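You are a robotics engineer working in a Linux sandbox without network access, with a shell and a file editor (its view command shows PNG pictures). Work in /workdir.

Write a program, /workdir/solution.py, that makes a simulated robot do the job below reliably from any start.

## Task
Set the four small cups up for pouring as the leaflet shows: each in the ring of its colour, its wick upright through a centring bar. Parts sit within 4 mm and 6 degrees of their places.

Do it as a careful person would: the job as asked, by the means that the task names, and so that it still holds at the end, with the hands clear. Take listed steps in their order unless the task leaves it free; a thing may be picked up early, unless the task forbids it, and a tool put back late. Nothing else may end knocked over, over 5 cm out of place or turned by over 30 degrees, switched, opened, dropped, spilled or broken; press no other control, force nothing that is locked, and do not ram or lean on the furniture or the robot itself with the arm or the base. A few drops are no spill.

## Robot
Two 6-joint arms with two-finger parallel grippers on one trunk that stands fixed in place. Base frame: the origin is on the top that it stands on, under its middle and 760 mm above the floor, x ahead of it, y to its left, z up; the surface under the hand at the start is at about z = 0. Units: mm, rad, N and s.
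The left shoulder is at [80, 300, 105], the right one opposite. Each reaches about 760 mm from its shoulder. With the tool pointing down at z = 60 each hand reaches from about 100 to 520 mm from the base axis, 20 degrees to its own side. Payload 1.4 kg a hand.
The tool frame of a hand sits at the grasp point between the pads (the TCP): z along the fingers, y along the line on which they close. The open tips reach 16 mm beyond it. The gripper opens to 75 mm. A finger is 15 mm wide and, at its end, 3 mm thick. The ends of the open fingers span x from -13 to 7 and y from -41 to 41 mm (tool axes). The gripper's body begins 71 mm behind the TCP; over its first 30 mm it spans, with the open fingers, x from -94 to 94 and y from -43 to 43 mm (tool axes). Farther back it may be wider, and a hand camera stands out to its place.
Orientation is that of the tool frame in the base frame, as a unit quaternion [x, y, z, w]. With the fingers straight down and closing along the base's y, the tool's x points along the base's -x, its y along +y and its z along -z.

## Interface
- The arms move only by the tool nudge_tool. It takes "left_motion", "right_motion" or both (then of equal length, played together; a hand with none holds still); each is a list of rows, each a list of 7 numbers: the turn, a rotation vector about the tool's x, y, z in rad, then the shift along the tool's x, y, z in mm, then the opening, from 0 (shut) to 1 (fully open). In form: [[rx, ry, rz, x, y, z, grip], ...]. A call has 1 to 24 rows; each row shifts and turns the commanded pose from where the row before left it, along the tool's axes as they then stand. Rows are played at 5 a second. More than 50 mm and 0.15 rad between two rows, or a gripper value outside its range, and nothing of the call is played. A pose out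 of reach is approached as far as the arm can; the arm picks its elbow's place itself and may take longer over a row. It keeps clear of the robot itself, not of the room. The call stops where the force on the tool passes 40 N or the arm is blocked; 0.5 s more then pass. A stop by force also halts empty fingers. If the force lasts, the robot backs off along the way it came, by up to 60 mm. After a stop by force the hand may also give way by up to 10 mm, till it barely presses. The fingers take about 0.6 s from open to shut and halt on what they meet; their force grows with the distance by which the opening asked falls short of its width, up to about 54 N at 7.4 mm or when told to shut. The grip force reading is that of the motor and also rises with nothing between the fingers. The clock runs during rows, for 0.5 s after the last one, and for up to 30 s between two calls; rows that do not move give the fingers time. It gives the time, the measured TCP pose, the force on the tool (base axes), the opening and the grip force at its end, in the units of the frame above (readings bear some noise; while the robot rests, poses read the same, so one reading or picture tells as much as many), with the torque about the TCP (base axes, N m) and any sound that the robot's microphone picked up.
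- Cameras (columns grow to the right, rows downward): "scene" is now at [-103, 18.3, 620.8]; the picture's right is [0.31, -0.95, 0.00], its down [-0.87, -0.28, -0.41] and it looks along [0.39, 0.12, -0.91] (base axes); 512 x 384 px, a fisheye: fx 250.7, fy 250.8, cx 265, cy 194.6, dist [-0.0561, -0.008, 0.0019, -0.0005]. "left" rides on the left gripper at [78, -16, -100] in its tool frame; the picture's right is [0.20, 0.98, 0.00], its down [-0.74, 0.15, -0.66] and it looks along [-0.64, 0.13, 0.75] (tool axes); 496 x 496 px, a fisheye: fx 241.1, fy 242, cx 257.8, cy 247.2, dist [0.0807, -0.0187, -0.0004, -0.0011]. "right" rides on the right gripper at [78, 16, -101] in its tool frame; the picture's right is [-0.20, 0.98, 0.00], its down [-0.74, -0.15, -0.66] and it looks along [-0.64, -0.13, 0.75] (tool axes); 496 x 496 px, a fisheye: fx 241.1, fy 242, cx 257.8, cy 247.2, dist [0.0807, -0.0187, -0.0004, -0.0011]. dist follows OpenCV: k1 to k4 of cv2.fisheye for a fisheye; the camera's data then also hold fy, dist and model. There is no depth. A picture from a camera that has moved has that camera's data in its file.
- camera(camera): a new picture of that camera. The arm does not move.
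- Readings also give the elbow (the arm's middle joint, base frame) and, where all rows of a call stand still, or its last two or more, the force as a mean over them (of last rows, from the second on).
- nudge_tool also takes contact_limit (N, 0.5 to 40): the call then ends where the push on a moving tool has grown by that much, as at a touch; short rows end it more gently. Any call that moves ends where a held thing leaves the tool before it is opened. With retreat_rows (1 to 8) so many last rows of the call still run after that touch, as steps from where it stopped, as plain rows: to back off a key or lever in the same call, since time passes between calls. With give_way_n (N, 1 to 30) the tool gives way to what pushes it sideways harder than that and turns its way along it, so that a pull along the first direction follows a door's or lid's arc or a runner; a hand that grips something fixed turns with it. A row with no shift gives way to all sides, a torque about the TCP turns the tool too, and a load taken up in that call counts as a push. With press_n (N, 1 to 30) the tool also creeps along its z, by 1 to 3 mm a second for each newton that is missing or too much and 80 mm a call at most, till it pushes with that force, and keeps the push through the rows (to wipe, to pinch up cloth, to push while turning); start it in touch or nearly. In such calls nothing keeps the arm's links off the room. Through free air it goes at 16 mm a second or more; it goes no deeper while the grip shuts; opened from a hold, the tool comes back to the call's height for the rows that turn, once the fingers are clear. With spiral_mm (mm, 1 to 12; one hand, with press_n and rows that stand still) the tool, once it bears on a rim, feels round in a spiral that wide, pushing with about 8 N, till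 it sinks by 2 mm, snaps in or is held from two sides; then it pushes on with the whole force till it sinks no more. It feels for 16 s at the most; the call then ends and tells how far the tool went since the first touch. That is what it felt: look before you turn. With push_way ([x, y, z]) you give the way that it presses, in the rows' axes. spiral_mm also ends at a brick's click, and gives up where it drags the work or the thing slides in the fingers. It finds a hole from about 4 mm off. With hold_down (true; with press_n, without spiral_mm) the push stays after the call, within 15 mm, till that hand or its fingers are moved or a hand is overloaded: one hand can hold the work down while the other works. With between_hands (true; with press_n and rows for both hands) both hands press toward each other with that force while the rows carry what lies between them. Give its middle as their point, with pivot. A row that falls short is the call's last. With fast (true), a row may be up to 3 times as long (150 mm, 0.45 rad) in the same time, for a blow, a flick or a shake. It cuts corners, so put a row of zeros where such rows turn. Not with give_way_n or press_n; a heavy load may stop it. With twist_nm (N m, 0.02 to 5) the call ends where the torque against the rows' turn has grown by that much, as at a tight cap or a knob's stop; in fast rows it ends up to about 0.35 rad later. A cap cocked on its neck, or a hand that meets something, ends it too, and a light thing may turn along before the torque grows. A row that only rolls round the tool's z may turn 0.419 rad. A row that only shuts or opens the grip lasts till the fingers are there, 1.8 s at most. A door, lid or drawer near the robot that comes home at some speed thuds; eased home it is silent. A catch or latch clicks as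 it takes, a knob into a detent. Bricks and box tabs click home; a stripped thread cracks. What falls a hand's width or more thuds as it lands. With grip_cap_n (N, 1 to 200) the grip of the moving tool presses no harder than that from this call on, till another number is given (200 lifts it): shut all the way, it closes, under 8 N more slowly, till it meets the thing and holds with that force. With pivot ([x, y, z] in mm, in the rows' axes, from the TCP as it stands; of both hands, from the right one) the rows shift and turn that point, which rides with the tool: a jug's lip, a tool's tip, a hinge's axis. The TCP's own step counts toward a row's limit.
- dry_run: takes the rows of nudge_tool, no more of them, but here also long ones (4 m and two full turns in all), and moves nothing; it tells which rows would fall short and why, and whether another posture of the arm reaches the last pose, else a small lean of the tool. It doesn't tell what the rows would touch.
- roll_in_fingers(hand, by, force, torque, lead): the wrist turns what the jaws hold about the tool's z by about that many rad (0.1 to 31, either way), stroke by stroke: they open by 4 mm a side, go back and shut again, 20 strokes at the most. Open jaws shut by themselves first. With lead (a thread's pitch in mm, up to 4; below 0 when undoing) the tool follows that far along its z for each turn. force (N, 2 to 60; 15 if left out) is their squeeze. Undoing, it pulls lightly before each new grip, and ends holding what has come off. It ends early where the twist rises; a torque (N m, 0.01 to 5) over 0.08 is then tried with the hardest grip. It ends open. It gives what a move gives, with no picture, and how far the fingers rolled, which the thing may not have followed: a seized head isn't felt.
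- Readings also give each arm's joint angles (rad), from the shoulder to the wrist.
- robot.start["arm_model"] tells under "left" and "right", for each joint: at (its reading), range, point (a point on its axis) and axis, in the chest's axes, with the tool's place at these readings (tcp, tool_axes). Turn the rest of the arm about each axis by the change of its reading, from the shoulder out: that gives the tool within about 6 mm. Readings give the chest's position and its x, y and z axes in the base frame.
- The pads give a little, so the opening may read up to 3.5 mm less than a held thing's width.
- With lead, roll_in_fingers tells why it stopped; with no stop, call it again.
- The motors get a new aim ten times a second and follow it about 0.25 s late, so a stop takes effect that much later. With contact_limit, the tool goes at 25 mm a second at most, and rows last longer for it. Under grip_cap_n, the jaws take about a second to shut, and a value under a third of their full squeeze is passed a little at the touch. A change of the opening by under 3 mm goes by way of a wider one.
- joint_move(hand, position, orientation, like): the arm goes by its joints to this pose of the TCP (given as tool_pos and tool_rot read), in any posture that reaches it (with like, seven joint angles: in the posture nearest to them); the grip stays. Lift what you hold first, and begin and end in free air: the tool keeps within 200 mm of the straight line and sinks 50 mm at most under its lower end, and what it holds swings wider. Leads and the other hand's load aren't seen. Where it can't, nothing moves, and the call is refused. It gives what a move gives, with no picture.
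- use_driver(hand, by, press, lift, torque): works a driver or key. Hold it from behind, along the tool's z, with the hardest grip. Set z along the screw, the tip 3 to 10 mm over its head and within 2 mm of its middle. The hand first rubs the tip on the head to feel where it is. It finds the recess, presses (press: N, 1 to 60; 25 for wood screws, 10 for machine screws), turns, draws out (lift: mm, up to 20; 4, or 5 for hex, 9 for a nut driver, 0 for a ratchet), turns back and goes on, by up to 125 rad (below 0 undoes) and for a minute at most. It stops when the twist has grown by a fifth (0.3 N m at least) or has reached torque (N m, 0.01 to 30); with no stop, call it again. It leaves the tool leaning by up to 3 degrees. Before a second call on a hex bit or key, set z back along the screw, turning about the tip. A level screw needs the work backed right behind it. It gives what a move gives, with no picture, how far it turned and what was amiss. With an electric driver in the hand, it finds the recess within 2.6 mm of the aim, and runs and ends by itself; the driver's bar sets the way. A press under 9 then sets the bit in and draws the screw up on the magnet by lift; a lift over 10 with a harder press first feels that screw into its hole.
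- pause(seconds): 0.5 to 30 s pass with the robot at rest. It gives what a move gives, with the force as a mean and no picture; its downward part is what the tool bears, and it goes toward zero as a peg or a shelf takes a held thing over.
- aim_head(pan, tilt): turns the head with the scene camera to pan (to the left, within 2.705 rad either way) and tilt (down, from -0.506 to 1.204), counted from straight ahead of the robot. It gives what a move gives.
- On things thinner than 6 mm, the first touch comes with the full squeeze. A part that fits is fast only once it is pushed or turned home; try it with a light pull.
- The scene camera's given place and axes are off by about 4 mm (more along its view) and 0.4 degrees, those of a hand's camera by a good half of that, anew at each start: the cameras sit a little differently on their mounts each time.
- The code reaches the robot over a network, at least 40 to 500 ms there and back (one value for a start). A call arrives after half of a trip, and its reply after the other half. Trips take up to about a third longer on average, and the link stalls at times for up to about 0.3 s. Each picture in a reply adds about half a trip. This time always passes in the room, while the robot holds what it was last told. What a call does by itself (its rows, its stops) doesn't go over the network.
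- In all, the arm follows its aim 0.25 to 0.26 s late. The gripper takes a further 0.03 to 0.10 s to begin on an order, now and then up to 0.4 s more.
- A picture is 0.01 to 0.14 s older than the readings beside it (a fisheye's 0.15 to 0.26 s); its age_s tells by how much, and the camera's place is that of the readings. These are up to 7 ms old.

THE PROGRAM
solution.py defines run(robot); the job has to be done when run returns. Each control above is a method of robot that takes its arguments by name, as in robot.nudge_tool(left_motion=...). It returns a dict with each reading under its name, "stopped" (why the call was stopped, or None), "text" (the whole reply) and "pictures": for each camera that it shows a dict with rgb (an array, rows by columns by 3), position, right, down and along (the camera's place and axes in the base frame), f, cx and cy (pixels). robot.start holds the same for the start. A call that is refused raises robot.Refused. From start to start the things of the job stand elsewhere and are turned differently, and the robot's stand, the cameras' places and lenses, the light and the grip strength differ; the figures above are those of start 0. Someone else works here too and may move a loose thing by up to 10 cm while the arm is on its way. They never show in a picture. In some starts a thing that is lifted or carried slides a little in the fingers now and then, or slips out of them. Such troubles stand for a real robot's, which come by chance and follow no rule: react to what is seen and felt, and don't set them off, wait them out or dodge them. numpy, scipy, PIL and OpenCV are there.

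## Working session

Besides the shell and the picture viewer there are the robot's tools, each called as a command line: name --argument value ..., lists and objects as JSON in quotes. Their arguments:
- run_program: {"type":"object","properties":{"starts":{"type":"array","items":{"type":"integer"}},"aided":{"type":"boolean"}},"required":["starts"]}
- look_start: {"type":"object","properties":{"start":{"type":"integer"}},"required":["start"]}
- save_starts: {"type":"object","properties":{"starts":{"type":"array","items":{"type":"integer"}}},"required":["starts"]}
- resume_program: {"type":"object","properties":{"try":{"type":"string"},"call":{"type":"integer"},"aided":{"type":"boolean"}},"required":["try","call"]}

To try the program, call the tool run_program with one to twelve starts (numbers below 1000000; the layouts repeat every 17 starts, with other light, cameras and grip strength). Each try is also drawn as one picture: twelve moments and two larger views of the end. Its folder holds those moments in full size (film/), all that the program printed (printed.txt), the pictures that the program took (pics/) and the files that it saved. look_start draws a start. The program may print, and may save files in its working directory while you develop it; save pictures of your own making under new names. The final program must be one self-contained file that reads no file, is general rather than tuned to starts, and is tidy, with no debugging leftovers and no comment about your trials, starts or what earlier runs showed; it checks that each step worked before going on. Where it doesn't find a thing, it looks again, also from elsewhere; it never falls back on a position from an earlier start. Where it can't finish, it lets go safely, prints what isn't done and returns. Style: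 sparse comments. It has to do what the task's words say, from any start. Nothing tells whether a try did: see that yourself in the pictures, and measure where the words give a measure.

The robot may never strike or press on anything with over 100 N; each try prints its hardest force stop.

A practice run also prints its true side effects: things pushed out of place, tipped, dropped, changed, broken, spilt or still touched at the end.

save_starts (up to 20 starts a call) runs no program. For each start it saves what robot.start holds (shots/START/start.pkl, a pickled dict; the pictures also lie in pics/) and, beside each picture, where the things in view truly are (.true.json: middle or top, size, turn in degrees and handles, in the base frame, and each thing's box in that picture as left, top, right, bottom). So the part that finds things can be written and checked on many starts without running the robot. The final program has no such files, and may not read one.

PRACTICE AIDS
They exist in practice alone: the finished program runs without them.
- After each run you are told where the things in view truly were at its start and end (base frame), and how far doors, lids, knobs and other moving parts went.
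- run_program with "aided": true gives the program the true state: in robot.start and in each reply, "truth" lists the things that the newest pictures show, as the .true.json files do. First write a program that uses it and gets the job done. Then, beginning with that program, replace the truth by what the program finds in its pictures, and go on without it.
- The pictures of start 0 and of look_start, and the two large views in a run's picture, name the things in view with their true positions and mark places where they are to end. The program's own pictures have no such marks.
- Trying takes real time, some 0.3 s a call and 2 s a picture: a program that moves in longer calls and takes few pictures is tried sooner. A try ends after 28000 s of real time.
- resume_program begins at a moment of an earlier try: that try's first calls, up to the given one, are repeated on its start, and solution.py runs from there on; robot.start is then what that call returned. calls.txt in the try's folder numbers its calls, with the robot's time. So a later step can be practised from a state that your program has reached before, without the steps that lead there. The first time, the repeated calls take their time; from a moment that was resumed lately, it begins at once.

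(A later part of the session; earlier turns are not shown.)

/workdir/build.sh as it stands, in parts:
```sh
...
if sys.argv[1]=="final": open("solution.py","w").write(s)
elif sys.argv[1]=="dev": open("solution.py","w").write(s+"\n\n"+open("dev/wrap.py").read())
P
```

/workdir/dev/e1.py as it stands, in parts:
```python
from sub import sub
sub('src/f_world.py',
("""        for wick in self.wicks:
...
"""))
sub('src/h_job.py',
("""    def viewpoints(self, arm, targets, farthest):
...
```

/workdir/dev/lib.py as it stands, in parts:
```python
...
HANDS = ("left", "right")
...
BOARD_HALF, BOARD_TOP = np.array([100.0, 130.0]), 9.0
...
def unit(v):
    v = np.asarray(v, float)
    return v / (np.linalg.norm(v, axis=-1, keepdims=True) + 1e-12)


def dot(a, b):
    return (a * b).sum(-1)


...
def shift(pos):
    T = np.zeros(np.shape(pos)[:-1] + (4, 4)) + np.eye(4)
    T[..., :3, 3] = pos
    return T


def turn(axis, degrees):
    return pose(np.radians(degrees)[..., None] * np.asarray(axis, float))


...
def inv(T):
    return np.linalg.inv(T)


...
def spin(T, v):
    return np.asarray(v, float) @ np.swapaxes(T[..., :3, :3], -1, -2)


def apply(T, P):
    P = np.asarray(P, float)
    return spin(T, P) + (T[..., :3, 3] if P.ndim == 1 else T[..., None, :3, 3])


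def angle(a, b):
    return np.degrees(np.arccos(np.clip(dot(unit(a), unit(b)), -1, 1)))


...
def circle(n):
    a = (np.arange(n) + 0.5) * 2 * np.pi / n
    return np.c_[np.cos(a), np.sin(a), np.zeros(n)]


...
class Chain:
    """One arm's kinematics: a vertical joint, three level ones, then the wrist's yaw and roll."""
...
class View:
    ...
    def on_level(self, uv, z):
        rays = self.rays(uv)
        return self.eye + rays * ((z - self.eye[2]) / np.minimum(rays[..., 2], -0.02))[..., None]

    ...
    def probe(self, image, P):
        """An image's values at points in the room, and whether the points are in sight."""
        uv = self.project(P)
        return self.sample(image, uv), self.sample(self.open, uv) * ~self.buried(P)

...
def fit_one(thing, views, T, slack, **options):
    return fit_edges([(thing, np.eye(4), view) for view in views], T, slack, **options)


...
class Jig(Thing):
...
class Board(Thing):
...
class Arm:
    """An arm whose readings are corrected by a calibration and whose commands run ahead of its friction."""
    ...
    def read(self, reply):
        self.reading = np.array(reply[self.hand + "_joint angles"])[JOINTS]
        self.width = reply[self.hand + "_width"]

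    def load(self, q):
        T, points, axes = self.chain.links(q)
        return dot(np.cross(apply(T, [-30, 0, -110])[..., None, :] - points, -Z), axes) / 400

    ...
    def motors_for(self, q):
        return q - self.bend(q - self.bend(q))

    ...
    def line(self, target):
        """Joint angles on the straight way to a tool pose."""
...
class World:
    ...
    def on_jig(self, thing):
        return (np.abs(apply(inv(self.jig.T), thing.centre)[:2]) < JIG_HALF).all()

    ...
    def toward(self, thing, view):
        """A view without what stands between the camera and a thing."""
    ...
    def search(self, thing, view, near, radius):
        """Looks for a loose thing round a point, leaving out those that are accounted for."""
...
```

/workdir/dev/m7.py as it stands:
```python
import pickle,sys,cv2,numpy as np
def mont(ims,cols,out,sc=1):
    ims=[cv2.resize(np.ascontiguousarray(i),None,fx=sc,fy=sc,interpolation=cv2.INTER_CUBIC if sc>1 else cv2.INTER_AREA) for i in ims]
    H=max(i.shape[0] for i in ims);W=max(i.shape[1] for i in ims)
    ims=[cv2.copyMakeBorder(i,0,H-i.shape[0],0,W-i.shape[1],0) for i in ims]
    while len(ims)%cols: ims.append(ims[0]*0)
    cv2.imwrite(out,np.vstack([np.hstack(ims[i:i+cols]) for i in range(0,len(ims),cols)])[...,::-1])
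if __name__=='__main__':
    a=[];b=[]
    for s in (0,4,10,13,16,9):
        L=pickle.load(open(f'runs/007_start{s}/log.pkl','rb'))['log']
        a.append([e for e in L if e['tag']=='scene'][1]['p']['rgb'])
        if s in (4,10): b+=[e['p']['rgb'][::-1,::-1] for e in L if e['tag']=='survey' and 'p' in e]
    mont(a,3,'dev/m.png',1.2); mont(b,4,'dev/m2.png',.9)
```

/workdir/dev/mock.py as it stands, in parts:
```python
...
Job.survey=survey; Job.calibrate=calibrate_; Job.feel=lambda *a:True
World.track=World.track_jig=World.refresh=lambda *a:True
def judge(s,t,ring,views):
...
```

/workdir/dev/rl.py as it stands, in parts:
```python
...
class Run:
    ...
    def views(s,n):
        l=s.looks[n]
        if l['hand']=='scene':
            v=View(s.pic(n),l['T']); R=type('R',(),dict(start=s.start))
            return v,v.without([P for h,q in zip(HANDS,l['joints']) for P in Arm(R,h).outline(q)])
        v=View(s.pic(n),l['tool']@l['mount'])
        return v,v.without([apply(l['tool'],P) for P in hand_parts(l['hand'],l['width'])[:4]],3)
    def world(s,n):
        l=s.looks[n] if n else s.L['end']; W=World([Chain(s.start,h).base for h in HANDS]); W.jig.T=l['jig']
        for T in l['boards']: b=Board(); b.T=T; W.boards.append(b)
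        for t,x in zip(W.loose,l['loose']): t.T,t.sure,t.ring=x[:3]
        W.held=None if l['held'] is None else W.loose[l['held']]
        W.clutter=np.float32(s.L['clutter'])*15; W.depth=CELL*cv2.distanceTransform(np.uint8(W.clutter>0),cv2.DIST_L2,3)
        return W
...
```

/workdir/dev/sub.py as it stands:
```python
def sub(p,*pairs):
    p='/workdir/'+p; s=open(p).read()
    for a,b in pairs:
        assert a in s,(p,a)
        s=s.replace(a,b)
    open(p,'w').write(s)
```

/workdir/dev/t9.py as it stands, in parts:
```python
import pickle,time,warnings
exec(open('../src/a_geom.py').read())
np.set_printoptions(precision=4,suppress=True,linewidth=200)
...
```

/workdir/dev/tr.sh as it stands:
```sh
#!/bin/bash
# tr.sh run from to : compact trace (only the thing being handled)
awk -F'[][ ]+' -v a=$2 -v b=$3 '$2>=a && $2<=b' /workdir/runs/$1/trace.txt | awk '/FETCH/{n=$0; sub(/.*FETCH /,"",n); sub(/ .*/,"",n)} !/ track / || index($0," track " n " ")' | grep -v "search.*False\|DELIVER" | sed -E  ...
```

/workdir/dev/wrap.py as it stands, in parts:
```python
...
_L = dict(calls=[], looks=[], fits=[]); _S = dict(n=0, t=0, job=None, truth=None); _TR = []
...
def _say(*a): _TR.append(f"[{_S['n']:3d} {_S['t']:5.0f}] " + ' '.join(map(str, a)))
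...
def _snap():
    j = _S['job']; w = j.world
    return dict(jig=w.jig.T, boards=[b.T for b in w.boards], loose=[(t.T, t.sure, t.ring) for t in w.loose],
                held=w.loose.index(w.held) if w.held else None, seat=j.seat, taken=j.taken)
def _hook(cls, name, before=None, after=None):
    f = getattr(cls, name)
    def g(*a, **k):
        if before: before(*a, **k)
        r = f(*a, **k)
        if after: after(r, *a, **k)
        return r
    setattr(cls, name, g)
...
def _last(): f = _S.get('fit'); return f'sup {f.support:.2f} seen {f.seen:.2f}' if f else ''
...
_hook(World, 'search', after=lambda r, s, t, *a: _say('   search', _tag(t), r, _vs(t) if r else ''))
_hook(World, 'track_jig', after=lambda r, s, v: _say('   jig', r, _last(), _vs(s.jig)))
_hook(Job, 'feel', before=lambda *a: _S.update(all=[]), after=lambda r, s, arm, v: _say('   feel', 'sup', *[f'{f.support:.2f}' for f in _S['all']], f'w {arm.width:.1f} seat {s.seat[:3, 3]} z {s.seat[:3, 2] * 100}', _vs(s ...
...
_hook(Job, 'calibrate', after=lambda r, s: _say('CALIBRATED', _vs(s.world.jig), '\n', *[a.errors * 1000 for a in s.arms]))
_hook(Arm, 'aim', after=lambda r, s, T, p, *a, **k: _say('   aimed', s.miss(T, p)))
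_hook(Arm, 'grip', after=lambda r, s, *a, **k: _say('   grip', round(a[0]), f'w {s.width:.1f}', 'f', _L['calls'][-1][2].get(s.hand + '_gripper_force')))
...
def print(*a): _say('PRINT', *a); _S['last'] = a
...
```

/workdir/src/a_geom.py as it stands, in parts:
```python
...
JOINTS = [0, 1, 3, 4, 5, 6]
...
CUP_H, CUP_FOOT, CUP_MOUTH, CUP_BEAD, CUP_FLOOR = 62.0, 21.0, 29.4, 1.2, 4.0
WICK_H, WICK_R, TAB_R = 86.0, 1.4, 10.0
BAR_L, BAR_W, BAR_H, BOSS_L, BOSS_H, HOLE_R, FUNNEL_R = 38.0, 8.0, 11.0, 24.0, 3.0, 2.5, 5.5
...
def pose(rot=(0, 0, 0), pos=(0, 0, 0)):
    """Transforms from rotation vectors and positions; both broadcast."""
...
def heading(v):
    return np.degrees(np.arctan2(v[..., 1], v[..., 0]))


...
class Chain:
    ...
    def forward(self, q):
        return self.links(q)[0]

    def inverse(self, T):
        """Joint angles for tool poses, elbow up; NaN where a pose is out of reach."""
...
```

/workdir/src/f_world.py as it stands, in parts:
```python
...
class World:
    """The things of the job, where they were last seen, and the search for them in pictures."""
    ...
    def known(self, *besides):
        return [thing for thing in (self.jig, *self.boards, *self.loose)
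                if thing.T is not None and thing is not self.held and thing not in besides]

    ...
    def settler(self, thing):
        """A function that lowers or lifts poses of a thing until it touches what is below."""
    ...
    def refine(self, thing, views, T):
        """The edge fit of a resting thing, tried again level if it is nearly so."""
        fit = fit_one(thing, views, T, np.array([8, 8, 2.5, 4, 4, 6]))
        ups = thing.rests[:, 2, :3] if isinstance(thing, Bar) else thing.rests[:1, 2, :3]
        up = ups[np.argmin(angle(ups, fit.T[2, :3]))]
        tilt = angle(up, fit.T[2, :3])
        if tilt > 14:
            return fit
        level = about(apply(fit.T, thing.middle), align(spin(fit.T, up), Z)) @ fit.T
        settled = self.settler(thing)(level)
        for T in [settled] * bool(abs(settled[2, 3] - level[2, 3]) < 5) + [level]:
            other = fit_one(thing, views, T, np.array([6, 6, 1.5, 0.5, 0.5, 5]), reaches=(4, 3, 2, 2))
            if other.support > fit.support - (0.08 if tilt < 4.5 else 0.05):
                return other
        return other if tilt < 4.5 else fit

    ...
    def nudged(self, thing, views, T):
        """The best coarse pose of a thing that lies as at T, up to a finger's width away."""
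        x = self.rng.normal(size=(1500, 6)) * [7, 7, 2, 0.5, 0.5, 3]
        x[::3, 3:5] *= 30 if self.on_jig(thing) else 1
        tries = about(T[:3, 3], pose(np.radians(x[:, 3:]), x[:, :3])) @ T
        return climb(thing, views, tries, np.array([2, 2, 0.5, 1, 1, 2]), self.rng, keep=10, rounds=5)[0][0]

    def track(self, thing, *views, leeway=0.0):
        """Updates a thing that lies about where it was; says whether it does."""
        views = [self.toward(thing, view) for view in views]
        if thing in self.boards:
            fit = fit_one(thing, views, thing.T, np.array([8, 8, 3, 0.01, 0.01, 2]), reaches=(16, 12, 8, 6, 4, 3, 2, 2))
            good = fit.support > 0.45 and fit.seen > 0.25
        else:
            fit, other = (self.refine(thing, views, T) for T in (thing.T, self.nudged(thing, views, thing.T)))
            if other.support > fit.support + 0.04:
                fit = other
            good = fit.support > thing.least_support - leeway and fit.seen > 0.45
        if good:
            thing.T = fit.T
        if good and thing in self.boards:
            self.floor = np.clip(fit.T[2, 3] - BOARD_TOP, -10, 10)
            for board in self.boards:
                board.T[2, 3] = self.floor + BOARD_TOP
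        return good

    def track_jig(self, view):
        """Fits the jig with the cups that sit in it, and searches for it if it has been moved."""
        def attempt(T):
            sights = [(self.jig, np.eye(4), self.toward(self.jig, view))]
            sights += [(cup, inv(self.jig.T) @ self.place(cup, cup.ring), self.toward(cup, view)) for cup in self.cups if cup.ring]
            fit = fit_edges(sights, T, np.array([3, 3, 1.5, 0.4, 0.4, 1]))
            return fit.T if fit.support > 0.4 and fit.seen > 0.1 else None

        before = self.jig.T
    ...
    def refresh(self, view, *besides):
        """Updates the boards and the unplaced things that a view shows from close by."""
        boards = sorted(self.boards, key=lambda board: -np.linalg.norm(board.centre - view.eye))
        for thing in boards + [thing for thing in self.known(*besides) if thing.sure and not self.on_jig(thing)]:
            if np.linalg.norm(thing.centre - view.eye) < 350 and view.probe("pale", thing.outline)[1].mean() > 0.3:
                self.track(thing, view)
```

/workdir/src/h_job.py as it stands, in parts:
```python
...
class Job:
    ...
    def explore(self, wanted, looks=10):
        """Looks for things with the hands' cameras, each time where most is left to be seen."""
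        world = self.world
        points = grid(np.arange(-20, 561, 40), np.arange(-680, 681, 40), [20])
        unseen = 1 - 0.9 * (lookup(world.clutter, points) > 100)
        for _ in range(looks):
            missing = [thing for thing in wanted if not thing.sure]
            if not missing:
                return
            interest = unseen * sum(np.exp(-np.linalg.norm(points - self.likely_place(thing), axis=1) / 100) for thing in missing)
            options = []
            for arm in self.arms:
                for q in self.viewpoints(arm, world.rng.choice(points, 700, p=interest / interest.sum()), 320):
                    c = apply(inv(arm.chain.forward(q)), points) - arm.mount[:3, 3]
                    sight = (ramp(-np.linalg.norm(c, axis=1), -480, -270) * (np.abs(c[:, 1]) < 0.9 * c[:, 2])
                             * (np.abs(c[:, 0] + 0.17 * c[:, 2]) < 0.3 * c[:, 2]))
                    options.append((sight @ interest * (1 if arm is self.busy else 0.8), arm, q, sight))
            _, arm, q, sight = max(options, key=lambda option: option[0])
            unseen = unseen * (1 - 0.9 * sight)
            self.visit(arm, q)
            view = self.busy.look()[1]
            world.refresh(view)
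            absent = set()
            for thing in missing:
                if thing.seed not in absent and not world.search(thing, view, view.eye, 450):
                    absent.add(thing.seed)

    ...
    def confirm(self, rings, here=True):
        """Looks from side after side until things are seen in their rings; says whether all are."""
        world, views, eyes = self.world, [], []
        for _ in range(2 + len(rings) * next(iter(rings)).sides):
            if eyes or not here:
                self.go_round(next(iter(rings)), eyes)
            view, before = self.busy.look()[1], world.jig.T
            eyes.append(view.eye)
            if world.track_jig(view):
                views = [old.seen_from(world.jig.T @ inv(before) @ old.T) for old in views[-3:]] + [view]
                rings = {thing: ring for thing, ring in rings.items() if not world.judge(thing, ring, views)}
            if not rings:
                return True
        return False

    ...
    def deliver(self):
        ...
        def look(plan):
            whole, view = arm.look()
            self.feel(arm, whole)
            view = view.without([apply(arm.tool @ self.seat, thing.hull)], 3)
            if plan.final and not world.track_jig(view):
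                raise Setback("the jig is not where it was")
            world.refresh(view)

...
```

```bash
cd /workdir/dev && ./tr.sh 017_start2 160 196 200 | grep -v "track\|jig True"; ./tr.sh 017_start7 148 178 200 | grep -v "track\|jig True";  ./tr.sh 017_start14 192 222 200 | grep -v "track\|jig True"
```

```text
[160 419] judge green cup True green 1 in jig [1. 0.3 -0.9] sup 0.76 seen 1.00
[160 419] => ring green in jig [-46. -46.8 -18.9]
[160 419] FETCH wick0 -> green left c0.7 [218. -197.5 89.2] lean 25 j6 89 j7 -1 m0.42 at [218.5 -199. 51.1] tilt 0 yaw -89 | err [-1.5 -1. -0.9] tt 0
[166 433] approached left c1.1 [224.8 -200.7 85.2] lean 30 j6 85 j7 -9 m0.45
[168 439] aimed [0.5 0.8 -0.8]
[169 442] aimed [-0.2 -1. -0.5]
[170 445] grip 0 w 2.0 f 11.0
[172 447] feel sup 0.61 0.61 0.62 0.63 w 2.0 seat [36.7 -1.3 71.5] z [-46.2 2.8 -88.6] at [225.7 -201. 83.7] tilt 3 yaw -82 | err [4.7 -6. -5.3] tt 2
[174 453] feel sup 0.48 0.57 0.57 0.55 w 2.0 seat [37.4 -1.3 70.8] z [-49. 0.8 -87.2] at [193.4 169.1 178.9] tilt 2 yaw -20 | err [6.4 0.1 -6.1] tt 1
[176 456] feel sup 0.68 0.45 0.50 0.51 w 2.0 seat [36.5 -1.6 71.3] z [-49. 1.3 -87.1] at [193.6 173.2 126.3] tilt 1 yaw -20 | err [5.6 0.2 -7.7] tt 1
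[176 456] approached left c0.8 [188.9 173.6 94.9] lean 29 j6 106 j7 29 m0.33 final=True
[179 462] aimed [-0.8 1.3 -1.2]
[182 470] aimed [0.2 -0.6 -0.4]
[183 472] grip 6 w 20.1 f 0.1
[185 476] grip 75 w 74.9 f 0.0
[186 476] judge wick0 False None 1 in jig [0. 0. 0.] sup 0.68 seen 0.64
[190 492] judge wick0 False None 2 in jig [-3.6 -8. -1.9] sup 0.52 seen 0.94
[192 497] judge wick0 False None 3 in jig [-3.4 -7.9 -1.1] sup 0.42 seen 0.84
[194 503] judge wick0 False None 4 in jig [-1.7 -7.9 -0.3] sup 0.56 seen 0.86
[194 503] => ring None in jig [-48.7 -54.8 -14.3]
[196 507] judge wick0 False None 1 in jig [0. -0. 0.] sup 0.64 seen 0.67
[148 320] judge orange cup True orange 1 in jig [1.2 -0.4 0.5] sup 0.79 seen 1.00
[148 320] => ring orange in jig [-46. 46.5 -17.5]
[148 320] FETCH wick0 -> green right c0.3 [222.6 -507.4 88.3] lean 5 j6 90 j7 -4 m0.40 at [221.7 -506.4 50.1] tilt 0 yaw -93 | err [1.7 -8.4 -1.9] tt 0
[152 330] approached right c0.4 [220.7 -506.1 85.4] lean 5 j6 91 j7 -3 m0.41
[153 333] aimed [-0.3 -1.1 0.6]
[154 335] aimed [-0.3 0. -0.5]
[155 338] grip 0 w 2.0 f 10.4
[157 340] feel sup 0.77 0.61 0.62 0.70 w 2.0 seat [6.7 -1. 79. ] z [-7.7 1.3 -99.7] at [219.7 -504.7 77. ] tilt 2 yaw -48 | err [0.7 -8.7 -4. ] tt 1
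[159 346] feel sup 0.69 0.72 0.49 0.56 w 2.0 seat [5.6 -1.4 80. ] z [-5.8 1.5 -99.8] at [224. -120.4 180. ] tilt 12 yaw 48 | err [6. -0.4 -6. ] tt 10
[161 348] feel sup 0.72 0.63 0.69 0.63 w 2.0 seat [6.2 -1.1 80.2] z [-6.5 0.9 -99.8] at [222.3 -125.5 129.8] tilt 0 yaw 48 | err [3.3 -1.5 -6.2] tt 1
[161 348] approached right c0.4 [219.6 -127.2 97.1] lean 4 j6 89 j7 -1 m0.34 final=True
[164 352] aimed [-0.5 0.7 0.3]
[166 357] aimed [0.1 0.5 0.1]
[167 359] grip 6 w 19.8 f 0.1
[169 362] grip 75 w 75.0 f 0.1
[170 362] judge wick0 False None 1 in jig [0. -0. 0.] sup 0.63 seen 0.68
[175 378] judge wick0 False None 2 in jig [3. -3.7 0.8] sup 0.58 seen 0.93
[177 382] judge wick0 False None 3 in jig [2.9 -3.8 0.7] sup 0.56 seen 0.92
[192 431] judge wick0 True green 2 in jig [1.5 -1. -0.6] sup 0.49 seen 0.91
[192 431] => ring green in jig [-45.6 -47.8 -14.6]
[192 431] FETCH wick1 -> orange right c0.5 [268.5 -199.8 91.1] lean 20 j6 88 j7 -5 m0.48 at [269.1 -199.3 52.9] tilt 0 yaw -89 | err [-11.9 -8.3 0.9] tt 0
[197 442] approached right c0.5 [266.9 -200.1 89. ] lean 20 j6 88 j7 -5 m0.47
[201 449] aimed [1.8 1.5 1.1]
[202 451] aimed [0. 0.5 0.9]
[203 454] grip 0 w 2.0 f 7.8
[205 456] feel sup 0.68 0.53 0.62 0.68 w 2.0 seat [27.3 -0.2 75.4] z [-33.7 -0.2 -94.2] at [267.2 -200.5 80.3] tilt 0 yaw 31 | err [-12.8 -8.5 -0.7] tt 0
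[207 461] feel sup 0.64 0.67 0.69 0.67 w 2.0 seat [25.6 -0.4 76.6] z [-33.5 0.3 -94.2] at [292.9 141. 178.4] tilt 12 yaw 57 | err [3.9 -4. 0.4] tt 12
[209 463] feel sup 0.77 0.65 0.73 0.79 w 2.0 seat [26.3 -0.1 77. ] z [-34.2 -0.3 -94. ] at [292. 137. 130.1] tilt 4 yaw 57 | err [3. -4. -0.9] tt 4
[209 463] approached right c0.4 [289.2 131.3 96.6] lean 20 j6 92 j7 5 m0.40 final=True
[212 468] aimed [3. 3.4 4.9]
[217 479] aimed [-1.6 -4.3 -1.6]
[218 481] grip 6 w 19.7 f 0.1
[220 486] grip 75 w 74.8 f 0.0
[221 486] judge wick1 False None 1 in jig [-0. 0. 0.] sup 0.74 seen 0.44
```

```bash
cd /workdir/dev && cat > x17.py <<'E'
from rl import *
np.set_printoptions(precision=1,suppress=True,linewidth=200)
r=Run('017_start'+sys.argv[1]); a,b=map(int,sys.argv[2:4]); h=r.looks[a]['hand']; l=r.looks[a]; K=Chain(r.start,h)
for n in range(a,b+1):
    name,k,rep=r.calls[n-1]; tr=rep.get('truth') or []
    p=np.array(rep.get(h+'_tool_pos',[0,0,0])); w=[x for x in tr if 'waxed' in x['name']]
    print(n,name,len(k.get(h+'_motion',[])),p,'F',np.array(rep.get(h+'_ft_force',0)),'w',rep.get(h+'_width'),[ (x['centre'],x['tilt']) for x in w if np.linalg.norm(np.array(x['centre'][:2])-p[:2])<50])
E
python x17.py 2 176 186; python x17.py 14 209 221
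```

```text
176 camera 0 [0 0 0] F 0 w None []
177 nudge_tool 3 [187.9 167.6 164.5] F [ 0.6  1.6 -0.6] w 2.0 [([185.0, 174.0, 132.0], 0)]
178 nudge_tool 3 [187.8 168.  164.9] F [ 1.3 -0.6 -2.5] w 2.1 [([185.0, 174.0, 132.0], 0)]
179 nudge_tool 3 [187.4 168.8 166.7] F [ 0.7 -0.7 -1.3] w 2.1 [([184.0, 174.0, 134.0], 0)]
180 nudge_tool 17 [188.9 165.1  98.7] F [ 1.3 -1.4  2.2] w 2.1 [([186.0, 172.0, 65.0], 1)]
181 nudge_tool 3 [188.6 165.7  97.7] F [-0.6 -3.6  2.6] w 2.1 [([185.0, 172.0, 65.0], 1)]
182 nudge_tool 3 [189.  167.1  97.7] F [0.3 0.1 1. ] w 2.1 [([186.0, 173.0, 65.0], 0)]
183 nudge_tool 6 [189.4 167.7  97.5] F [ 0.  -1.3  1. ] w 20.1 [([187.0, 173.0, 57.0], 0)]
184 nudge_tool 10 [187.9 167.  157. ] F [ 0.   2.4 -3.1] w 20.1 [([187.0, 173.0, 57.0], 0)]
185 nudge_tool 1 [187.5 167.6 156.5] F [-0.8  1.6 -2.7] w 74.9 [([187.0, 173.0, 57.0], 0)]
186 camera 0 [0 0 0] F 0 w None []
209 camera 0 [0 0 0] F 0 w None []
210 nudge_tool 3 [274.9 152.4 163.7] F [-2.1 -4.2 -3. ] w 2.0 [([285.0, 131.0, 115.0], 1)]
211 nudge_tool 4 [274.9 151.5 178.4] F [ 0.3  1.2 -1.9] w 2.0 [([285.0, 131.0, 128.0], 2)]
212 nudge_tool 3 [276.7 158.1 183. ] F [-1.2 -3.5 -1. ] w 2.0 [([288.0, 138.0, 134.0], 4)]
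213 nudge_tool 24 [281.5 160.3 127.1] F [3.2 7.9 3.3] w 2.0 [([289.0, 140.0, 77.0], 0)]
214 nudge_tool 7 [282.3 161.8 112.3] F [3.1 8.  3.6] w 2.0 [([290.0, 141.0, 63.0], 1)]
215 nudge_tool 3 [279.6 163.7 112.4] F [3.4 8.  2.9] w 2.0 [([291.0, 141.0, 63.0], 1)]
216 nudge_tool 3 [277.8 158.8 108.8] F [3.5 6.3 0.7] w 2.0 [([288.0, 136.0, 59.0], 0)]
217 nudge_tool 3 [276.9 157.2 104.4] F [-2.8 -6.6 -2.2] w 2.0 [([287.0, 134.0, 58.0], 1)]
218 nudge_tool 6 [276.9 157.3 104.5] F [-3.4 -5.6 -1.4] w 19.7 [([287.0, 134.0, 57.0], 0)]
219 nudge_tool 15 [279.5 161.3 178.2] F [2.2 4.6 1.7] w 19.7 [([287.0, 134.0, 57.0], 0)]
220 nudge_tool 1 [279.5 161.2 178.3] F [1.9 4.  1.4] w 74.8 [([287.0, 134.0, 57.0], 0)]
221 camera 0 [0 0 0] F 0 w None []
```

```bash
cd /workdir/dev && cat > wk.py <<'E'
"""wk.py runs kind : error budget of final placements"""
from rl import *
import re
np.set_printoptions(precision=1,suppress=True,linewidth=200,formatter={'float':'{:5.1f}'.format})
KIND={'wick':'waxed','bar':'centring','cup':'casting cup'}
def placements(pat,kind):
  for d in sorted(glob.glob('/workdir/runs/'+pat),key=lambda s:int(s.split('start')[-1])):
    r=Run(d.split('/')[-1]); cur=None; ap=None
    for l in open(d+'/trace.txt'):
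        m=re.match(r'\[ *(\d+) +\d+\] *(.*)',l)
        if not m: continue
        n,t=int(m[1]),m[2]
        if t.startswith('FETCH'): cur=re.match(r'FETCH (.*?) -> (\w+) (\w)',t); n0=n; ap=None; aims=[]
        if t.startswith('approached') and 'final=False' in t and ap is None: pk=n
        if t.startswith('approached') and 'final=True' in t: ap=n; aims=[]
        if t.startswith('feel'): fe=t
        if t.startswith('jig'): jg=t
        if t.startswith('aimed'): aims.append(np.array(t[7:-1].split(),float))
        if t.startswith('grip') and ap and kind in cur[1]:
            yield dict(r=r,s=d.split('start')[-1],n0=n0,pk=pk,ap=ap,rel=n,ring=cur[2],name=cur[1],fe=fe,jg=jg,aims=aims); ap=None
def err(t): 
    m=re.search(r'err \[(.*?)\]',t); return np.array(m[1].split(),float) if m else np.full(3,np.nan)
def near(tr,kind,p):
    c=[x for x in tr or [] if KIND[kind] in x['name'] and 'board' not in x['name']]
    return min(c,key=lambda x:np.linalg.norm(np.array(x['centre'])-p)) if c else None
if __name__=='__main__':
  kind=sys.argv[2]; R=[]
  for p in placements(sys.argv[1],kind):
    r=p['r']; l=r.looks[p['ap']]; e=err(p['fe'])-err(p['jg']); eye=(l['tool']@l['mount'])[:3,3]; foot=(l['tool']@l['seat'])[:3,3]
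    s=unit(foot-eye); fw=unit(s*[1,1,0]); sd=np.cross(Z,fw); B=np.array([fw,sd,Z])
    jig=[x for x in l['truth'] if x['name']=='pouring jig'][0]; at=apply(shift([*jig['centre'][:2],28])@turn(Z,jig['yaw']),Jig.rings[p['ring']])
    z={'wick':57,'bar':75,'cup':41}[kind]; at[2]=z
    a,b=(near(r.calls[n-1][2].get('truth'),kind,at) for n in (p['rel']-1,p['rel']+1))
    if not a or np.linalg.norm(a['centre']-at)>25 or np.isnan(e).any(): continue
    fin=B@(b['centre']-at); pre=B@(a['centre']-at); onjig=np.linalg.norm(r.looks[p['pk']]['tool'][:2,3]-at[:2])<30
    R.append(np.r_[B@e,e@s,B@p['aims'][-1],pre,fin,np.hypot(*fin[:2])])
    if np.hypot(*fin[:2])>float(sys.argv[3]): print(f"{p['s']:>2} {p['n0']:3d} {l['hand'][0]}{'J' if onjig else ' '} sight{angle(s,-Z):3.0f} est-err",B@e,'aim',B@p['aims'][-1],'pre',pre,f"t{a['tilt']:.0f}",'fin',fin[:2])
  R=np.array(R); print(len(R),'est(f,s,z,sight) aim pre fin\n',R.mean(0),'\n',R.std(0))
E
python wk.py '017*' wick 2.8
```

```text
 2 160 l  sight 44 est-err [  8.2  -1.1  -8.1] aim [  0.3  -0.5  -0.4] pre [ -9.5   0.4   8.0] t0 fin [ -8.5   0.7]
 2 296 r  sight 35 est-err [  6.9   0.2 -10.7] aim [ -0.4   0.1  -0.4] pre [ -5.1   0.5  11.0] t2 fin [ -5.8  -0.1]
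 4 205 r  sight 26 est-err [ -0.9  -0.7  -4.5] aim [  0.8   0.8   0.1] pre [ -2.8  -0.9   6.0] t1 fin [ -3.4  -1.7]
 6 204 r  sight 26 est-err [  2.2  -0.1  -4.7] aim [ -0.5  -0.4   1.1] pre [ -3.3  -2.5   5.0] t1 fin [ -4.2  -2.0]
 6 242 rJ sight 26 est-err [  0.1  -0.8  -1.1] aim [ -1.1   0.2   0.5] pre [ -2.3  -1.6   3.0] t1 fin [ -2.9  -2.4]
 6 305 r  sight 31 est-err [  1.4   1.2  -5.3] aim [ -0.2  -0.9  -0.4] pre [ -1.1  -2.4   4.0] t2 fin [ -2.1  -2.4]
 7 148 r  sight 26 est-err [  3.7  -0.2  -8.5] aim [  0.4   0.3   0.1] pre [ -3.6  -0.4   9.0] t1 fin [ -5.0  -0.6]
 7 251 r  sight 26 est-err [  2.0   0.6  -5.8] aim [  0.8   0.4  -0.1] pre [ -2.7  -1.3   5.0] t1 fin [ -3.7  -1.3]
 7 320 r  sight 29 est-err [  0.7   0.9  -5.7] aim [ -1.9   0.2  -1.5] pre [ -2.4  -0.2   4.0] t1 fin [ -3.4  -0.1]
 9 212 r  sight 29 est-err [  0.2  -0.2  -1.1] aim [ -0.3  -0.8  -0.5] pre [ -0.6  -1.8   1.0] t2 fin [ -1.9  -2.2]
11 183 r  sight 39 est-err [ -5.9   0.0   1.8] aim [  0.9   1.1  -0.1] pre [  3.2  -0.0   0.0] t1 fin [  3.2  -0.0]
11 265 r  sight 35 est-err [  3.8  -0.1  -0.9] aim [ -0.6  -0.5   0.7] pre [ -1.7  -0.9   0.0] t2 fin [ -3.1  -0.8]
14 192 r  sight 41 est-err [  1.8  -1.6  -2.4] aim [ -4.3  -1.5  -1.6] pre [ -4.7  -2.5   1.0] t1 fin [ -4.7  -2.5]
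15 255 r  sight 29 est-err [ -1.5  -1.0  -4.6] aim [ -0.4   0.4   0.2] pre [ -1.9  -0.7   4.0] t2 fin [ -2.8   0.4]
54 est(f,s,z,sight) aim pre fin
 [  0.8  -0.0  -2.7   2.8   0.2   0.0   0.1  -0.8  -0.7   3.2  -1.3  -0.7   0.0   2.3] 
 [  2.5   1.2   2.6   3.1   1.0   0.7   0.7   2.2   1.1   2.6   2.0   1.1   0.0   1.5]
```

```bash
cd /workdir/dev && cat > x18.py <<'E'
from wk import *
R=[]
for p in placements('017*','wick'):
    r=p['r']; l=r.looks[p['ap']]; k=r.looks[p['pk']]; eye=(l['tool']@l['mount'])[:3,3]; foot=(l['tool']@l['seat'])[:3,3]; s=unit(foot-eye)
    a=near(l['truth'],'wick',foot+43*Z); 
    if not a: continue
    c=np.array(a['centre'])+err(p['jg']); 
    if np.isnan(c).any() or np.linalg.norm(c-foot-43*Z)>20: continue
    true_t=apply(inv(l['tool']),c); tk=apply(l['taken'],43*Z)-true_t; e=err(p['fe'])-err(p['jg']); st=spin(inv(l['tool']),s)
    # pick: where we put the wick's foot against the floor, and what the board said
    W=r.world(p['pk']+0); nxt=min(n for n in r.looks if n>p['pk']); 
    tr=[t for t in open(r.dir+'/trace.txt') if re.match(r'\[ *%d '%p['pk'],t) and 'track' in t]
    w=[t for t in tr if p['name'] in t]; b=[t for t in tr if 'board' in t and 'True' in t]
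    wz=float(re.search(r'at \[(.*?)\]',w[0])[1].split()[2])-43 if w else np.nan; bz=float(re.search(r'at \[(.*?)\]',b[-1])[1].split()[2]) if b else np.nan
    R.append([tk@st,e@s,wz-9,bz-9]); 
    if abs(tk@st)>4.5 or abs(e@s)>5: print(p['s'],p['n0'],l['hand'][0],np.array(R[-1]),'tk',tk)
R=np.array(R); R=R[R[:,2]<0+7]; print(len(R),np.nanmean(R,0),np.nanstd(R,0)); ok=~np.isnan(R).any(1); print(np.corrcoef(np.c_[R[ok],R[ok,2]-R[ok,3]].T)*10)
E
python x18.py
```

```text
2 160 l [ 10.4  11.5  -4.7   2.6] tk [ -1.7   1.0  10.3]
2 239 r [  4.8   5.5  -1.8  -0.5] tk [ -1.9   0.5   4.5]
2 296 r [ 12.8  12.7 -11.3  -3.1] tk [ -2.6   0.0  12.6]
6 172 r [  5.4   6.0  -3.6  -2.3] tk [ -3.5   0.3   4.4]
6 204 r [  4.5   5.2  -4.0  -2.6] tk [ -1.1   0.1   4.4]
6 279 r [  7.0   6.5   nan   nan] tk [  4.8   0.5   9.3]
6 305 r [  4.5   5.2  -3.1  -2.0] tk [  0.2   1.4   5.0]
7 148 r [  8.4   9.3  -4.8  -1.6] tk [ -2.2  -0.5   8.1]
7 213 r [  6.2   6.7  -2.9  -0.3] tk [ -2.7   1.1   5.8]
7 251 r [  5.4   6.1  -1.7  -1.1] tk [ -1.6   0.8   5.2]
7 320 r [  4.5   5.3  -2.5  -0.7] tk [  0.4   1.3   5.1]
11 183 r [ -5.6  -5.1   1.8  -2.8] tk [  4.8   1.4  -4.2]
14 163 r [  4.7   5.3  -1.2  -0.6] tk [ -4.0  -1.5   3.6]
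15 255 r [  4.7   3.3  -1.5   1.4] tk [  2.0  -0.1   5.7]
45 [  2.5   3.2  -2.1  -1.6] [  3.1   3.1   2.2   1.8]
[[ 10.0   9.5  -6.6   1.8  -8.9]
 [  9.5  10.0  -6.2   2.1  -8.6]
 [ -6.6  -6.2  10.0   5.1   6.5]
 [  1.8   2.1   5.1  10.0  -3.3]
 [ -8.9  -8.6   6.5  -3.3  10.0]]
```

```bash
cd /workdir/dev && cat > x19.py <<'E'
from wk import *
S=[]
for p in placements('017*','wick'):
    r=p['r']; l=r.looks[p['ap']]; k=r.looks[p['pk']]; foot=(l['tool']@l['seat'])[:3,3]
    a=near(l['truth'],'wick',foot+43*Z); 
    if not a: continue
    c=np.array(a['centre'])+err(p['jg']); 
    if np.isnan(c).any() or np.linalg.norm(c-foot-43*Z)>20: continue
    tk=apply(l['taken'],43*Z)-apply(inv(l['tool']),c)
    w=[t for t in open(r.dir+'/trace.txt') if re.match(r'\[ *%d '%p['pk'],t) and 'track '+p['name'] in t]
    if not w: continue
    old=np.array(re.search(r'at \[(.*?)\]',w[0])[1].split(),float); true=old-spin(k['tool'],tk)
    W=r.world(p['pk']); wick=W.wicks[int(p['name'][-1])]
    if W.on_jig(wick): continue
    v=r.views(p['pk'])[1]; b=min(W.boards,key=lambda b:np.linalg.norm(b.centre-old))
    S.append(dict(s=p['s'],n=p['pk'],name=p['name'],old=old,true=true))
pickle.dump(S,open('picks.pkl','wb'))
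E
python x19.py; cat > x20.py <<'E'
from wk import *
S=pickle.load(open('picks.pkl','rb')); runs={}; out={}
top=Board.edges
def sil(s,eye):
    near=dot(eye-s.border,s.out)>0
    return [(s.border-BOARD_TOP*Z*near[:,None],np.cross(Z,s.out),s.out,'slate',1.0)]
def both(s,eye):
    near=dot(eye-s.border,s.out)>0; al=np.cross(Z,s.out)
    return [(s.border[~near],al[~near],s.out[~near],'slate',1.0),(s.border[near],al[near],s.out[near],None,1.0)]
for p in S:
    r=runs.setdefault(p['s'],None) or Run('017_start'+p['s']); runs={p['s']:r}
    W=r.world(p['n']); v=r.views(p['n'])[1]; w=W.wicks[int(p['name'][-1])]; b=min(W.boards,key=lambda b:np.linalg.norm(b.centre-p['old']))
    s=unit(p['true']-43*Z-v.eye); vb=W.toward(b,v); vw=W.toward(w,v)
    out.setdefault('old',[]).append(((p['old']-p['true'])@s,0,0))
    for en,ed in (('top',top),('sil',sil),('both',both)):
        Board.edges=ed
        for tl in (.01,1.):
            f=fit_one(b,[vb],b.T,np.array([8,8,3,tl,tl,2]),reaches=(16,12,8,6,4,3,2,2))
            q=apply(inv(f.T),p['old']); z=apply(f.T,q*[1,1,0])[2]
            T=shift(p['old']-43*Z); ray=unit(T[:3,3]-v.eye); T[:3,3]+=ray*(z-T[2,3])/ray[2]
            g=fit_one(w,[vw],T,np.array([6,6,.2,1,1,5]),reaches=(4,3,2,2))
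            out.setdefault((en,tl),[]).append(((apply(g.T,43*Z)-p['true'])@s,f.support,g.support))
for k,x in out.items(): x=np.array(x); print(k,len(x),x.mean(0)*[1,10,10],x[:,0].std().round(2),np.percentile(x[:,0],[0,5,50,95,100]))
E
python x20.py
```

```text
old 45 [  2.6   0.0   0.0] 3.07 [ -5.3  -1.3   2.2   8.0  12.9]
('top', 0.01) 45 [  2.0   7.4   6.9] 1.41 [ -1.8  -0.1   2.1   4.5   4.8]
('top', 1.0) 45 [  0.8   8.0   6.9] 1.28 [ -3.7  -0.9   1.0   2.3   3.2]
('sil', 0.01) 45 [  2.0   7.3   6.9] 1.41 [ -1.2  -0.5   2.1   4.5   4.9]
('sil', 1.0) 45 [  0.9   8.0   6.9] 1.22 [ -3.3  -0.8   1.0   2.5   3.2]
('both', 0.01) 45 [  2.0   7.4   6.9] 1.41 [ -1.8  -0.1   2.1   4.5   4.8]
('both', 1.0) 45 [  0.8   8.0   6.9] 1.28 [ -3.7  -0.9   1.0   2.3   3.2]
```

```bash
cd /workdir/dev && cat > x20.py <<'E'
from wk import *
S=pickle.load(open('picks.pkl','rb')); runs={}; out={}
for p in S:
    r=runs.setdefault(p['s'],None) or Run('017_start'+p['s']); runs={p['s']:r}
    W=r.world(p['n']); v=r.views(p['n'])[1]; w=W.wicks[int(p['name'][-1])]; b=min(W.boards,key=lambda b:np.linalg.norm(b.centre-p['old']))
    s=unit(p['true']-43*Z-v.eye); vb=W.toward(b,v); vw=W.toward(w,v)
    f=fit_one(b,[vb],b.T,np.array([8,8,3,1,1,2]),reaches=(16,12,8,6,4,3,2,2))
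    q=apply(inv(f.T),p['old']); z=apply(f.T,q*[1,1,0])[2]
    T=shift(p['old']-43*Z); ray=unit(T[:3,3]-v.eye); T[:3,3]+=ray*(z-T[2,3])/ray[2]
    T[:3,:3]=f.T[:3,:3]
    for R_,H_ in ((10,86),(9.7,86),(9.5,86),(10,85),(9.7,85),(9.7,87),(9.7,84)):
        lib.TAB_R,lib.WICK_H=R_,H_
        g=fit_one(w,[vw],T,np.array([6,6,.2,.5,.5,5]),reaches=(4,3,2,2)); h=fit_one(w,[vw],g.T,np.array([20,20,20,.5,.5,5]),reaches=(3,2,2)); k=fit_one(w,[vw],g.T,np.array([20,20,20,5,5,5]),reaches=(3,2,2))
        out.setdefault((R_,H_),[]).append((g.support*100,(h.T-g.T)[:3,3]@s,(k.T-g.T)[:3,3]@s))
for k,x in out.items(): x=np.array(x); print(k,x.mean(0),x.std(0))
E
python x20.py
```

```text
(10, 86) [ 67.8   0.7  -0.4] [  5.7   1.8   4.4]
(9.7, 86) [ 66.5   0.5  -3.0] [  6.8   1.5   5.1]
(9.5, 86) [ 65.4   0.2  -5.1] [  7.3   1.5   5.2]
(10, 85) [ 68.0  -0.4   0.1] [  5.4   1.6   4.7]
(9.7, 85) [ 67.2  -0.5  -3.0] [  6.9   1.6   5.0]
(9.7, 87) [ 64.5   1.0  -3.0] [  6.5   2.3   4.9]
(9.7, 84) [ 66.6  -1.3  -1.9] [  6.8   2.2   4.7]
```

```bash
cd /workdir/dev && python - <<'E'
from sub import sub
sub('src/f_world.py',('''        if thing in self.boards:
            fit = fit_one(thing, views, thing.T, np.array([8, 8, 3, 0.01, 0.01, 2]), reaches=(16, 12, 8, 6, 4, 3, 2, 2))
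            good = fit.support > 0.45 and fit.seen > 0.25
        else:
            fit, other = (self.refine(thing, views, T) for T in (thing.T, self.nudged(thing, views, thing.T)))
            if other.support > fit.support + 0.04:
                fit = other
            good = fit.support > thing.least_support - leeway and fit.seen > 0.45
        if good:
            thing.T = fit.T
        if good and thing in self.boards:
            self.floor = np.clip(fit.T[2, 3] - BOARD_TOP, -10, 10)
            for board in self.boards:
                board.T[2, 3] = self.floor + BOARD_TOP
        return good
''','''        fit, other = (self.refine(thing, views, T) for T in (thing.T, self.nudged(thing, views, thing.T)))
        if other.support > fit.support + 0.04:
            fit = other
        good = fit.support > thing.least_support - leeway and fit.seen > 0.45
        if good:
            thing.T = fit.T
        return good

    def level(self, view, point):
        """Takes the table's height at a point from the nearest board."""
        for board in sorted(self.boards, key=lambda board: np.linalg.norm(board.centre - point))[:1]:
            fit = fit_one(board, [self.toward(board, view)], board.T, np.array([8, 8, 3, 1, 1, 2]),
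                          reaches=(16, 12, 8, 6, 4, 3, 2, 2))
            if fit.support > 0.45 and fit.seen > 0.2:
                height = apply(fit.T, np.clip(apply(inv(fit.T), point), -200, 200) * [1, 1, 0])[2]
                self.floor = np.clip(height - BOARD_TOP, -12, 12)
                board.T = shift(fit.T[:3, 3]) @ turn(Z, heading(fit.T[:3, 0]))
        for board in self.boards:
            board.T[2, 3] = self.floor + BOARD_TOP
'''),
('''        """Updates the boards and the unplaced things that a view shows from close by."""
        boards = sorted(self.boards, key=lambda board: -np.linalg.norm(board.centre - view.eye))
        for thing in boards + [thing for thing in self.known(*besides) if thing.sure and not self.on_jig(thing)]:
            if np.linalg.norm(thing.centre - view.eye) < 350 and view.probe("pale", thing.outline)[1].mean() > 0.3:
                self.track(thing, view)
''','''        """Updates the things off the jig that a view shows from close by."""
        for thing in self.known(*besides):
            if (thing.sure and not self.on_jig(thing) and np.linalg.norm(thing.centre - view.eye) < 350
                    and view.probe("pale", thing.outline)[1].mean() > 0.3):
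                self.track(thing, view)
'''),
('''        settled = self.settler(thing)(level)
        for T in [settled] * bool(abs(settled[2, 3] - level[2, 3]) < 5) + [level]:
''','''        drop, ray = (self.settler(thing)(level) - level)[2, 3], level[:3, 3] - views[-1].eye
        settled = shift(ray * drop / ray[2]) @ level
        if isinstance(thing, Wick) and abs(drop) < 16:
            return fit_one(thing, views, settled, np.array([6, 6, 0.3, 1.2, 1.2, 5]), reaches=(4, 3, 2, 2))
        for T in [settled] * bool(abs(drop) < 5) + [level]:
'''))
sub('src/h_job.py',('''            world.track_jig(view)
        if not world.in_cup''','''            world.track_jig(view)
        else:
            world.level(view, thing.centre)
        if not world.in_cup'''),
('''            world.refresh(view)
            absent''','''            world.level(view, view.on_level(view.middle, 0))
            world.refresh(view)
            absent'''),
('''            if plan.final and not world.track_jig(view):
''','''            if not plan.final:
                world.level(view, plan.outcome[:3, 3])
            elif not world.track_jig(view):
'''))
sub('src/a_geom.py',('= 86.0, 1.4','= 85.5, 1.4'))
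sub('dev/wrap.py',("_hook(World, 'track_jig'","_hook(World, 'level', after=lambda r, s, *a: _say('   level', f'{s.floor:.1f}', _last()))\n_hook(World, 'track_jig'"),
("_hook(Arm, 'aim'","_hook(Arm, 'move', after=lambda r, s, *a, **k: _L.setdefault('moves', []).append((_S['n'], s.hand, s.command, s.reading, s.gains.copy(), s.motors_for(np.atleast_2d([l for l in a if len(l[0])][-1][0])[-1]) if any(len(l[0]) for l in a) else None, s.motors)))\n_hook(Arm, 'aim'"),
("return dict(jig=w.jig.T,","return dict(floor=w.floor, jig=w.jig.T,"))
sub('dev/rl.py',("W.jig.T=l['jig']","W.jig.T=l['jig']; W.floor=l.get('floor',l['boards'][0][2,3]-9)"),("b.T=T;","b.T=T.copy();"))
sub('dev/mock.py',("World.track=World.track_jig=","World.track=World.level=World.track_jig="))
E
cd .. && ./build.sh && cd dev && cat > x21.py <<'E'
from rl import *
np.set_printoptions(precision=0,suppress=True,linewidth=200,formatter={'float':'{:5.0f}'.format})
r=Run('017_start'+sys.argv[1]); a,b=map(int,sys.argv[2:4]); l=r.looks[a]; h=l['hand']; K=Chain(r.start,h); T=K.forward(l['command']); q0=l['reading']
print(q0*57.3, 'lead',(l['command']-l['reading'])*1000)
for n in range(a+1,b+1):
    name,k,rep=r.calls[n-1]
    if name!='nudge_tool': continue
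    for row in k[h+'_motion']: T=T@pose(row[:3],row[3:6])
    q=np.array(rep[h+'_joint angles'])[JOINTS]; c=K.inverse(T)
    print(n,len(k[h+'_motion']),'cmd',(c-q0)*1000,'read',(q-q0)*1000,'lead',(c-q)*1000)
E
python x21.py 14 209 217; grep -h "aimed" ../runs/017*/trace.txt | sed 's/.*aimed \[//; s/\]//' | python -c "
import sys,numpy as np
a=np.loadtxt(sys.stdin); h=np.hypot(a[:,0],a[:,1]); print(len(a),np.percentile(h,[50,75,90,97,99,100]),np.percentile(abs(a[:,2]),[50,75,90,97,99,100]))"
```

```text
[   64    44    32    74    90     2] lead [  -11    23    -2    15   -17   -10]
210 3 cmd [   11    14    21    42    32    26] read [    7    13    30    24    15    14] lead [    4     1    -9    18    17    12]
211 4 cmd [    9   -40    -7    34    33    20] read [    7    -7     7    35    19    14] lead [    2   -33   -14    -1    14     6]
212 3 cmd [    9    25    -9    -2    -7    19] read [    5    -1   -12    18    10    14] lead [    4    26     3   -20   -17     5]
213 24 cmd [   -8   -54   252  -179     1    26] read [    0   -17   236  -154    12    18] lead [   -8   -37    16   -25   -11     8]
214 7 cmd [   -8   -72   344  -252     1    26] read [    0   -33   325  -230    12    18] lead [   -8   -39    19   -22   -11     8]
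215 3 cmd [   11   -75   353  -244     1    -2] read [    5   -31   321  -229    10     9] lead [    6   -44    32   -15    -9   -11]
216 3 cmd [   13   -79   363  -253    31     4] read [    7   -45   356  -237    15     9] lead [    6   -34     7   -16    16    -5]
217 3 cmd [   10    -6   336  -211    32    23] read [    5   -36   351  -223    14    14] lead [    5    30   -15    12    18     9]
697 [0.84852814 1.14017543 1.83894026 3.2131928  4.53646219 7.42024258] [ 0.6    1.1    1.9    3.924  6.22  10.1  ]
```

```bash
cd /workdir/dev && cat > x22.py <<'E'
from rl import *
import re
np.set_printoptions(precision=1,suppress=True,linewidth=200,formatter={'float':'{:4.1f}'.format})
A=[]
for d in sorted(glob.glob('../runs/'+sys.argv[1]),key=lambda s:int(s.split('start')[-1])):
    r=Run(d.split('/')[-1]); R=type('R',(),dict(start=r.start)); arms={h:Arm(R,h) for h in HANDS}; tools={}; hand={}; nrows={}
    for h in HANDS: arms[h].errors=[l for l in r.L['looks'] if l['hand']==h][-1]['errors']
    T={}
    for n,(name,k,rep) in enumerate(r.calls,1):
        if n in r.looks and r.looks[n]['hand']!='scene': l=r.looks[n]; T[l['hand']]=arms[l['hand']].chain.forward(l['command'])
        for h in T:
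            if h+'_motion' in k:
                for row in k[h+'_motion']: T[h]=T[h]@pose(row[:3],row[3:6])
                a=arms[h]; a.read(rep); a.command=a.chain.inverse(T[h]); tools[n]=a.tool; nrows[n]=len(k[h+'_motion'])
    out=[]; L=open(d+'/trace.txt').read().split('\n')
    for i,t in enumerate(L):
        m=re.match(r'\[ *(\d+) +\d+\] *aimed \[(.*)\]',t)
        if m and 'grip' in L[i+1]:
            n=int(m[1]); miss=np.array(m[2].split(),float); seq=[miss]; k=n; pt=8*Z
            if 'grip 0' not in L[i+1]: pt=r.looks[max(x for x in r.looks if x<n)]['seat'][:3,3]
            while nrows.get(k,9)<=4 and nrows.get(k-1) and len(seq)<4: k-=1; seq.insert(0,miss+apply(tools[k],pt)-apply(tools[n],pt))
            e=[np.linalg.norm(s*[1,1,.6]) for s in seq]; A.append(e); out.append(e)
    print(d[-2:],len(out),'first',np.percentile([e[0] for e in out],[50,90]),'last',np.percentile([e[-1] for e in out],[50,90,100]),'moves',np.mean([len(e)-1 for e in out]).round(1))
P=np.array([(a,b) for e in A for a,b in zip(e,e[1:])])
for lo,hi in ((1,1.5),(1.5,2),(2,3),(3,5),(5,30)):
    x=P[(P[:,0]>=lo)&(P[:,0]<hi),1]; print(lo,hi,len(x),np.percentile(x,[25,50,75,90,97]))
E
python x22.py '017*'
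```

```text
t0 32 first [ 1.8  3.6] last [ 0.8  1.2  3.8] moves 1.2
t2 34 first [ 1.5  3.3] last [ 1.0  1.6  1.7] moves 1.3
t3 26 first [ 1.6  2.9] last [ 1.0  2.0  4.4] moves 1.4
t4 38 first [ 1.5  4.4] last [ 1.0  3.7  8.1] moves 1.2
t6 33 first [ 1.8  3.5] last [ 1.0  2.5  5.2] moves 1.6
t7 31 first [ 1.3  3.9] last [ 1.1  1.9  5.7] moves 1.0
t9 31 first [ 2.4  3.7] last [ 1.0  4.2  5.3] moves 1.9
10 32 first [ 1.9  5.2] last [ 1.0  2.7  5.9] moves 1.8
11 26 first [ 1.6  3.0] last [ 0.9  1.3  2.8] moves 1.2
13 8 first [ 1.1  1.7] last [ 1.0  1.1  1.2] moves 0.2
14 28 first [ 1.6  2.6] last [ 1.0  1.8  4.7] moves 1.4
15 28 first [ 2.6  4.7] last [ 1.0  4.0  6.3] moves 1.6
1 1.5 72 [ 0.8  1.0  1.5  1.8  2.4]
1.5 2 149 [ 1.0  1.4  1.8  2.3  3.7]
2 3 138 [ 1.1  1.7  2.3  2.8  3.8]
3 5 96 [ 1.5  2.6  3.8  4.2  4.7]
5 30 27 [ 5.2  5.9  7.3  8.8 10.4]
```

```bash
cd /workdir/dev && cat > x23.py <<'E'
from rl import *
np.set_printoptions(precision=0,suppress=True,linewidth=200,formatter={'float':'{:4.0f}'.format})
D=[]
for d in sorted(glob.glob('../runs/017*'),key=lambda s:int(s.split('start')[-1])):
    r=Run(d.split('/')[-1]); R=type('R',(),dict(start=r.start)); arms={h:Arm(R,h) for h in HANDS}; T={}; last={}
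    for n,(name,k,rep) in enumerate(r.calls,1):
        if n in r.looks and r.looks[n]['hand']!='scene': l=r.looks[n]; T[l['hand']]=arms[l['hand']].chain.forward(l['command']); last[l['hand']]=(l['command'],l['reading'])
        for h in T:
            if h+'_motion' in k:
                C=[last[h][0]]; a=arms[h]
                for row in k[h+'_motion']: T[h]=T[h]@pose(row[:3],row[3:6]); C.append(a.chain.inverse(T[h]))
                a.read(rep); D.append(dict(s=int(d.split('start')[-1]),n=n,h=h,C=np.array(C),q0=last[h][1],q1=a.reading,load=a.load(a.reading))); last[h]=(C[-1],a.reading)
pickle.dump(D,open('moves.pkl','wb'))
E
python x23.py; cat > x24.py <<'E'
from util import *
D=pickle.load(open('moves.pkl','rb'))
im=np.full((6*170,4*380,3),255,np.uint8)
for c,(s,h) in enumerate(((14,'right'),(9,'right'),(15,'right'),(0,'left'))):
  for j in range(6):
    o=np.array([c*380+190,j*170+85]); cv2.line(im,(o[0]-185,o[1]),(o[0]+185,o[1]),(200,200,200)); cv2.line(im,(o[0],o[1]-80),(o[0],o[1]+80),(200,200,200))
    for d in D:
        if d['s']==s and d['h']==h and np.ptp(d['C'],axis=0).max()>1e-4 and np.abs(d['C'][-1]-d['C'][-2]).max()<1e-5:
            small=len(d['C'])<=5; x=(d['q1']-d['q0'])[j]*1000; y=(d['C'][-1]-d['q1'])[j]*1000
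            if not small: x=np.sign((d['C'][-1]-d['C'][-4])[j])*(50+np.random.rand()*10) if np.abs((d['C'][-1]-d['C'][-4])[j])>.004 else 99
            if abs(x)<61: cv2.circle(im,(int(o[0]+3*x),int(o[1]-(3.5 if j==0 else 1.5)*y)),2,(0,0,255) if small else (255,0,0),-1)
cv2.imwrite('m.png',im)
E
python x24.py
```

```text
(no output)
```

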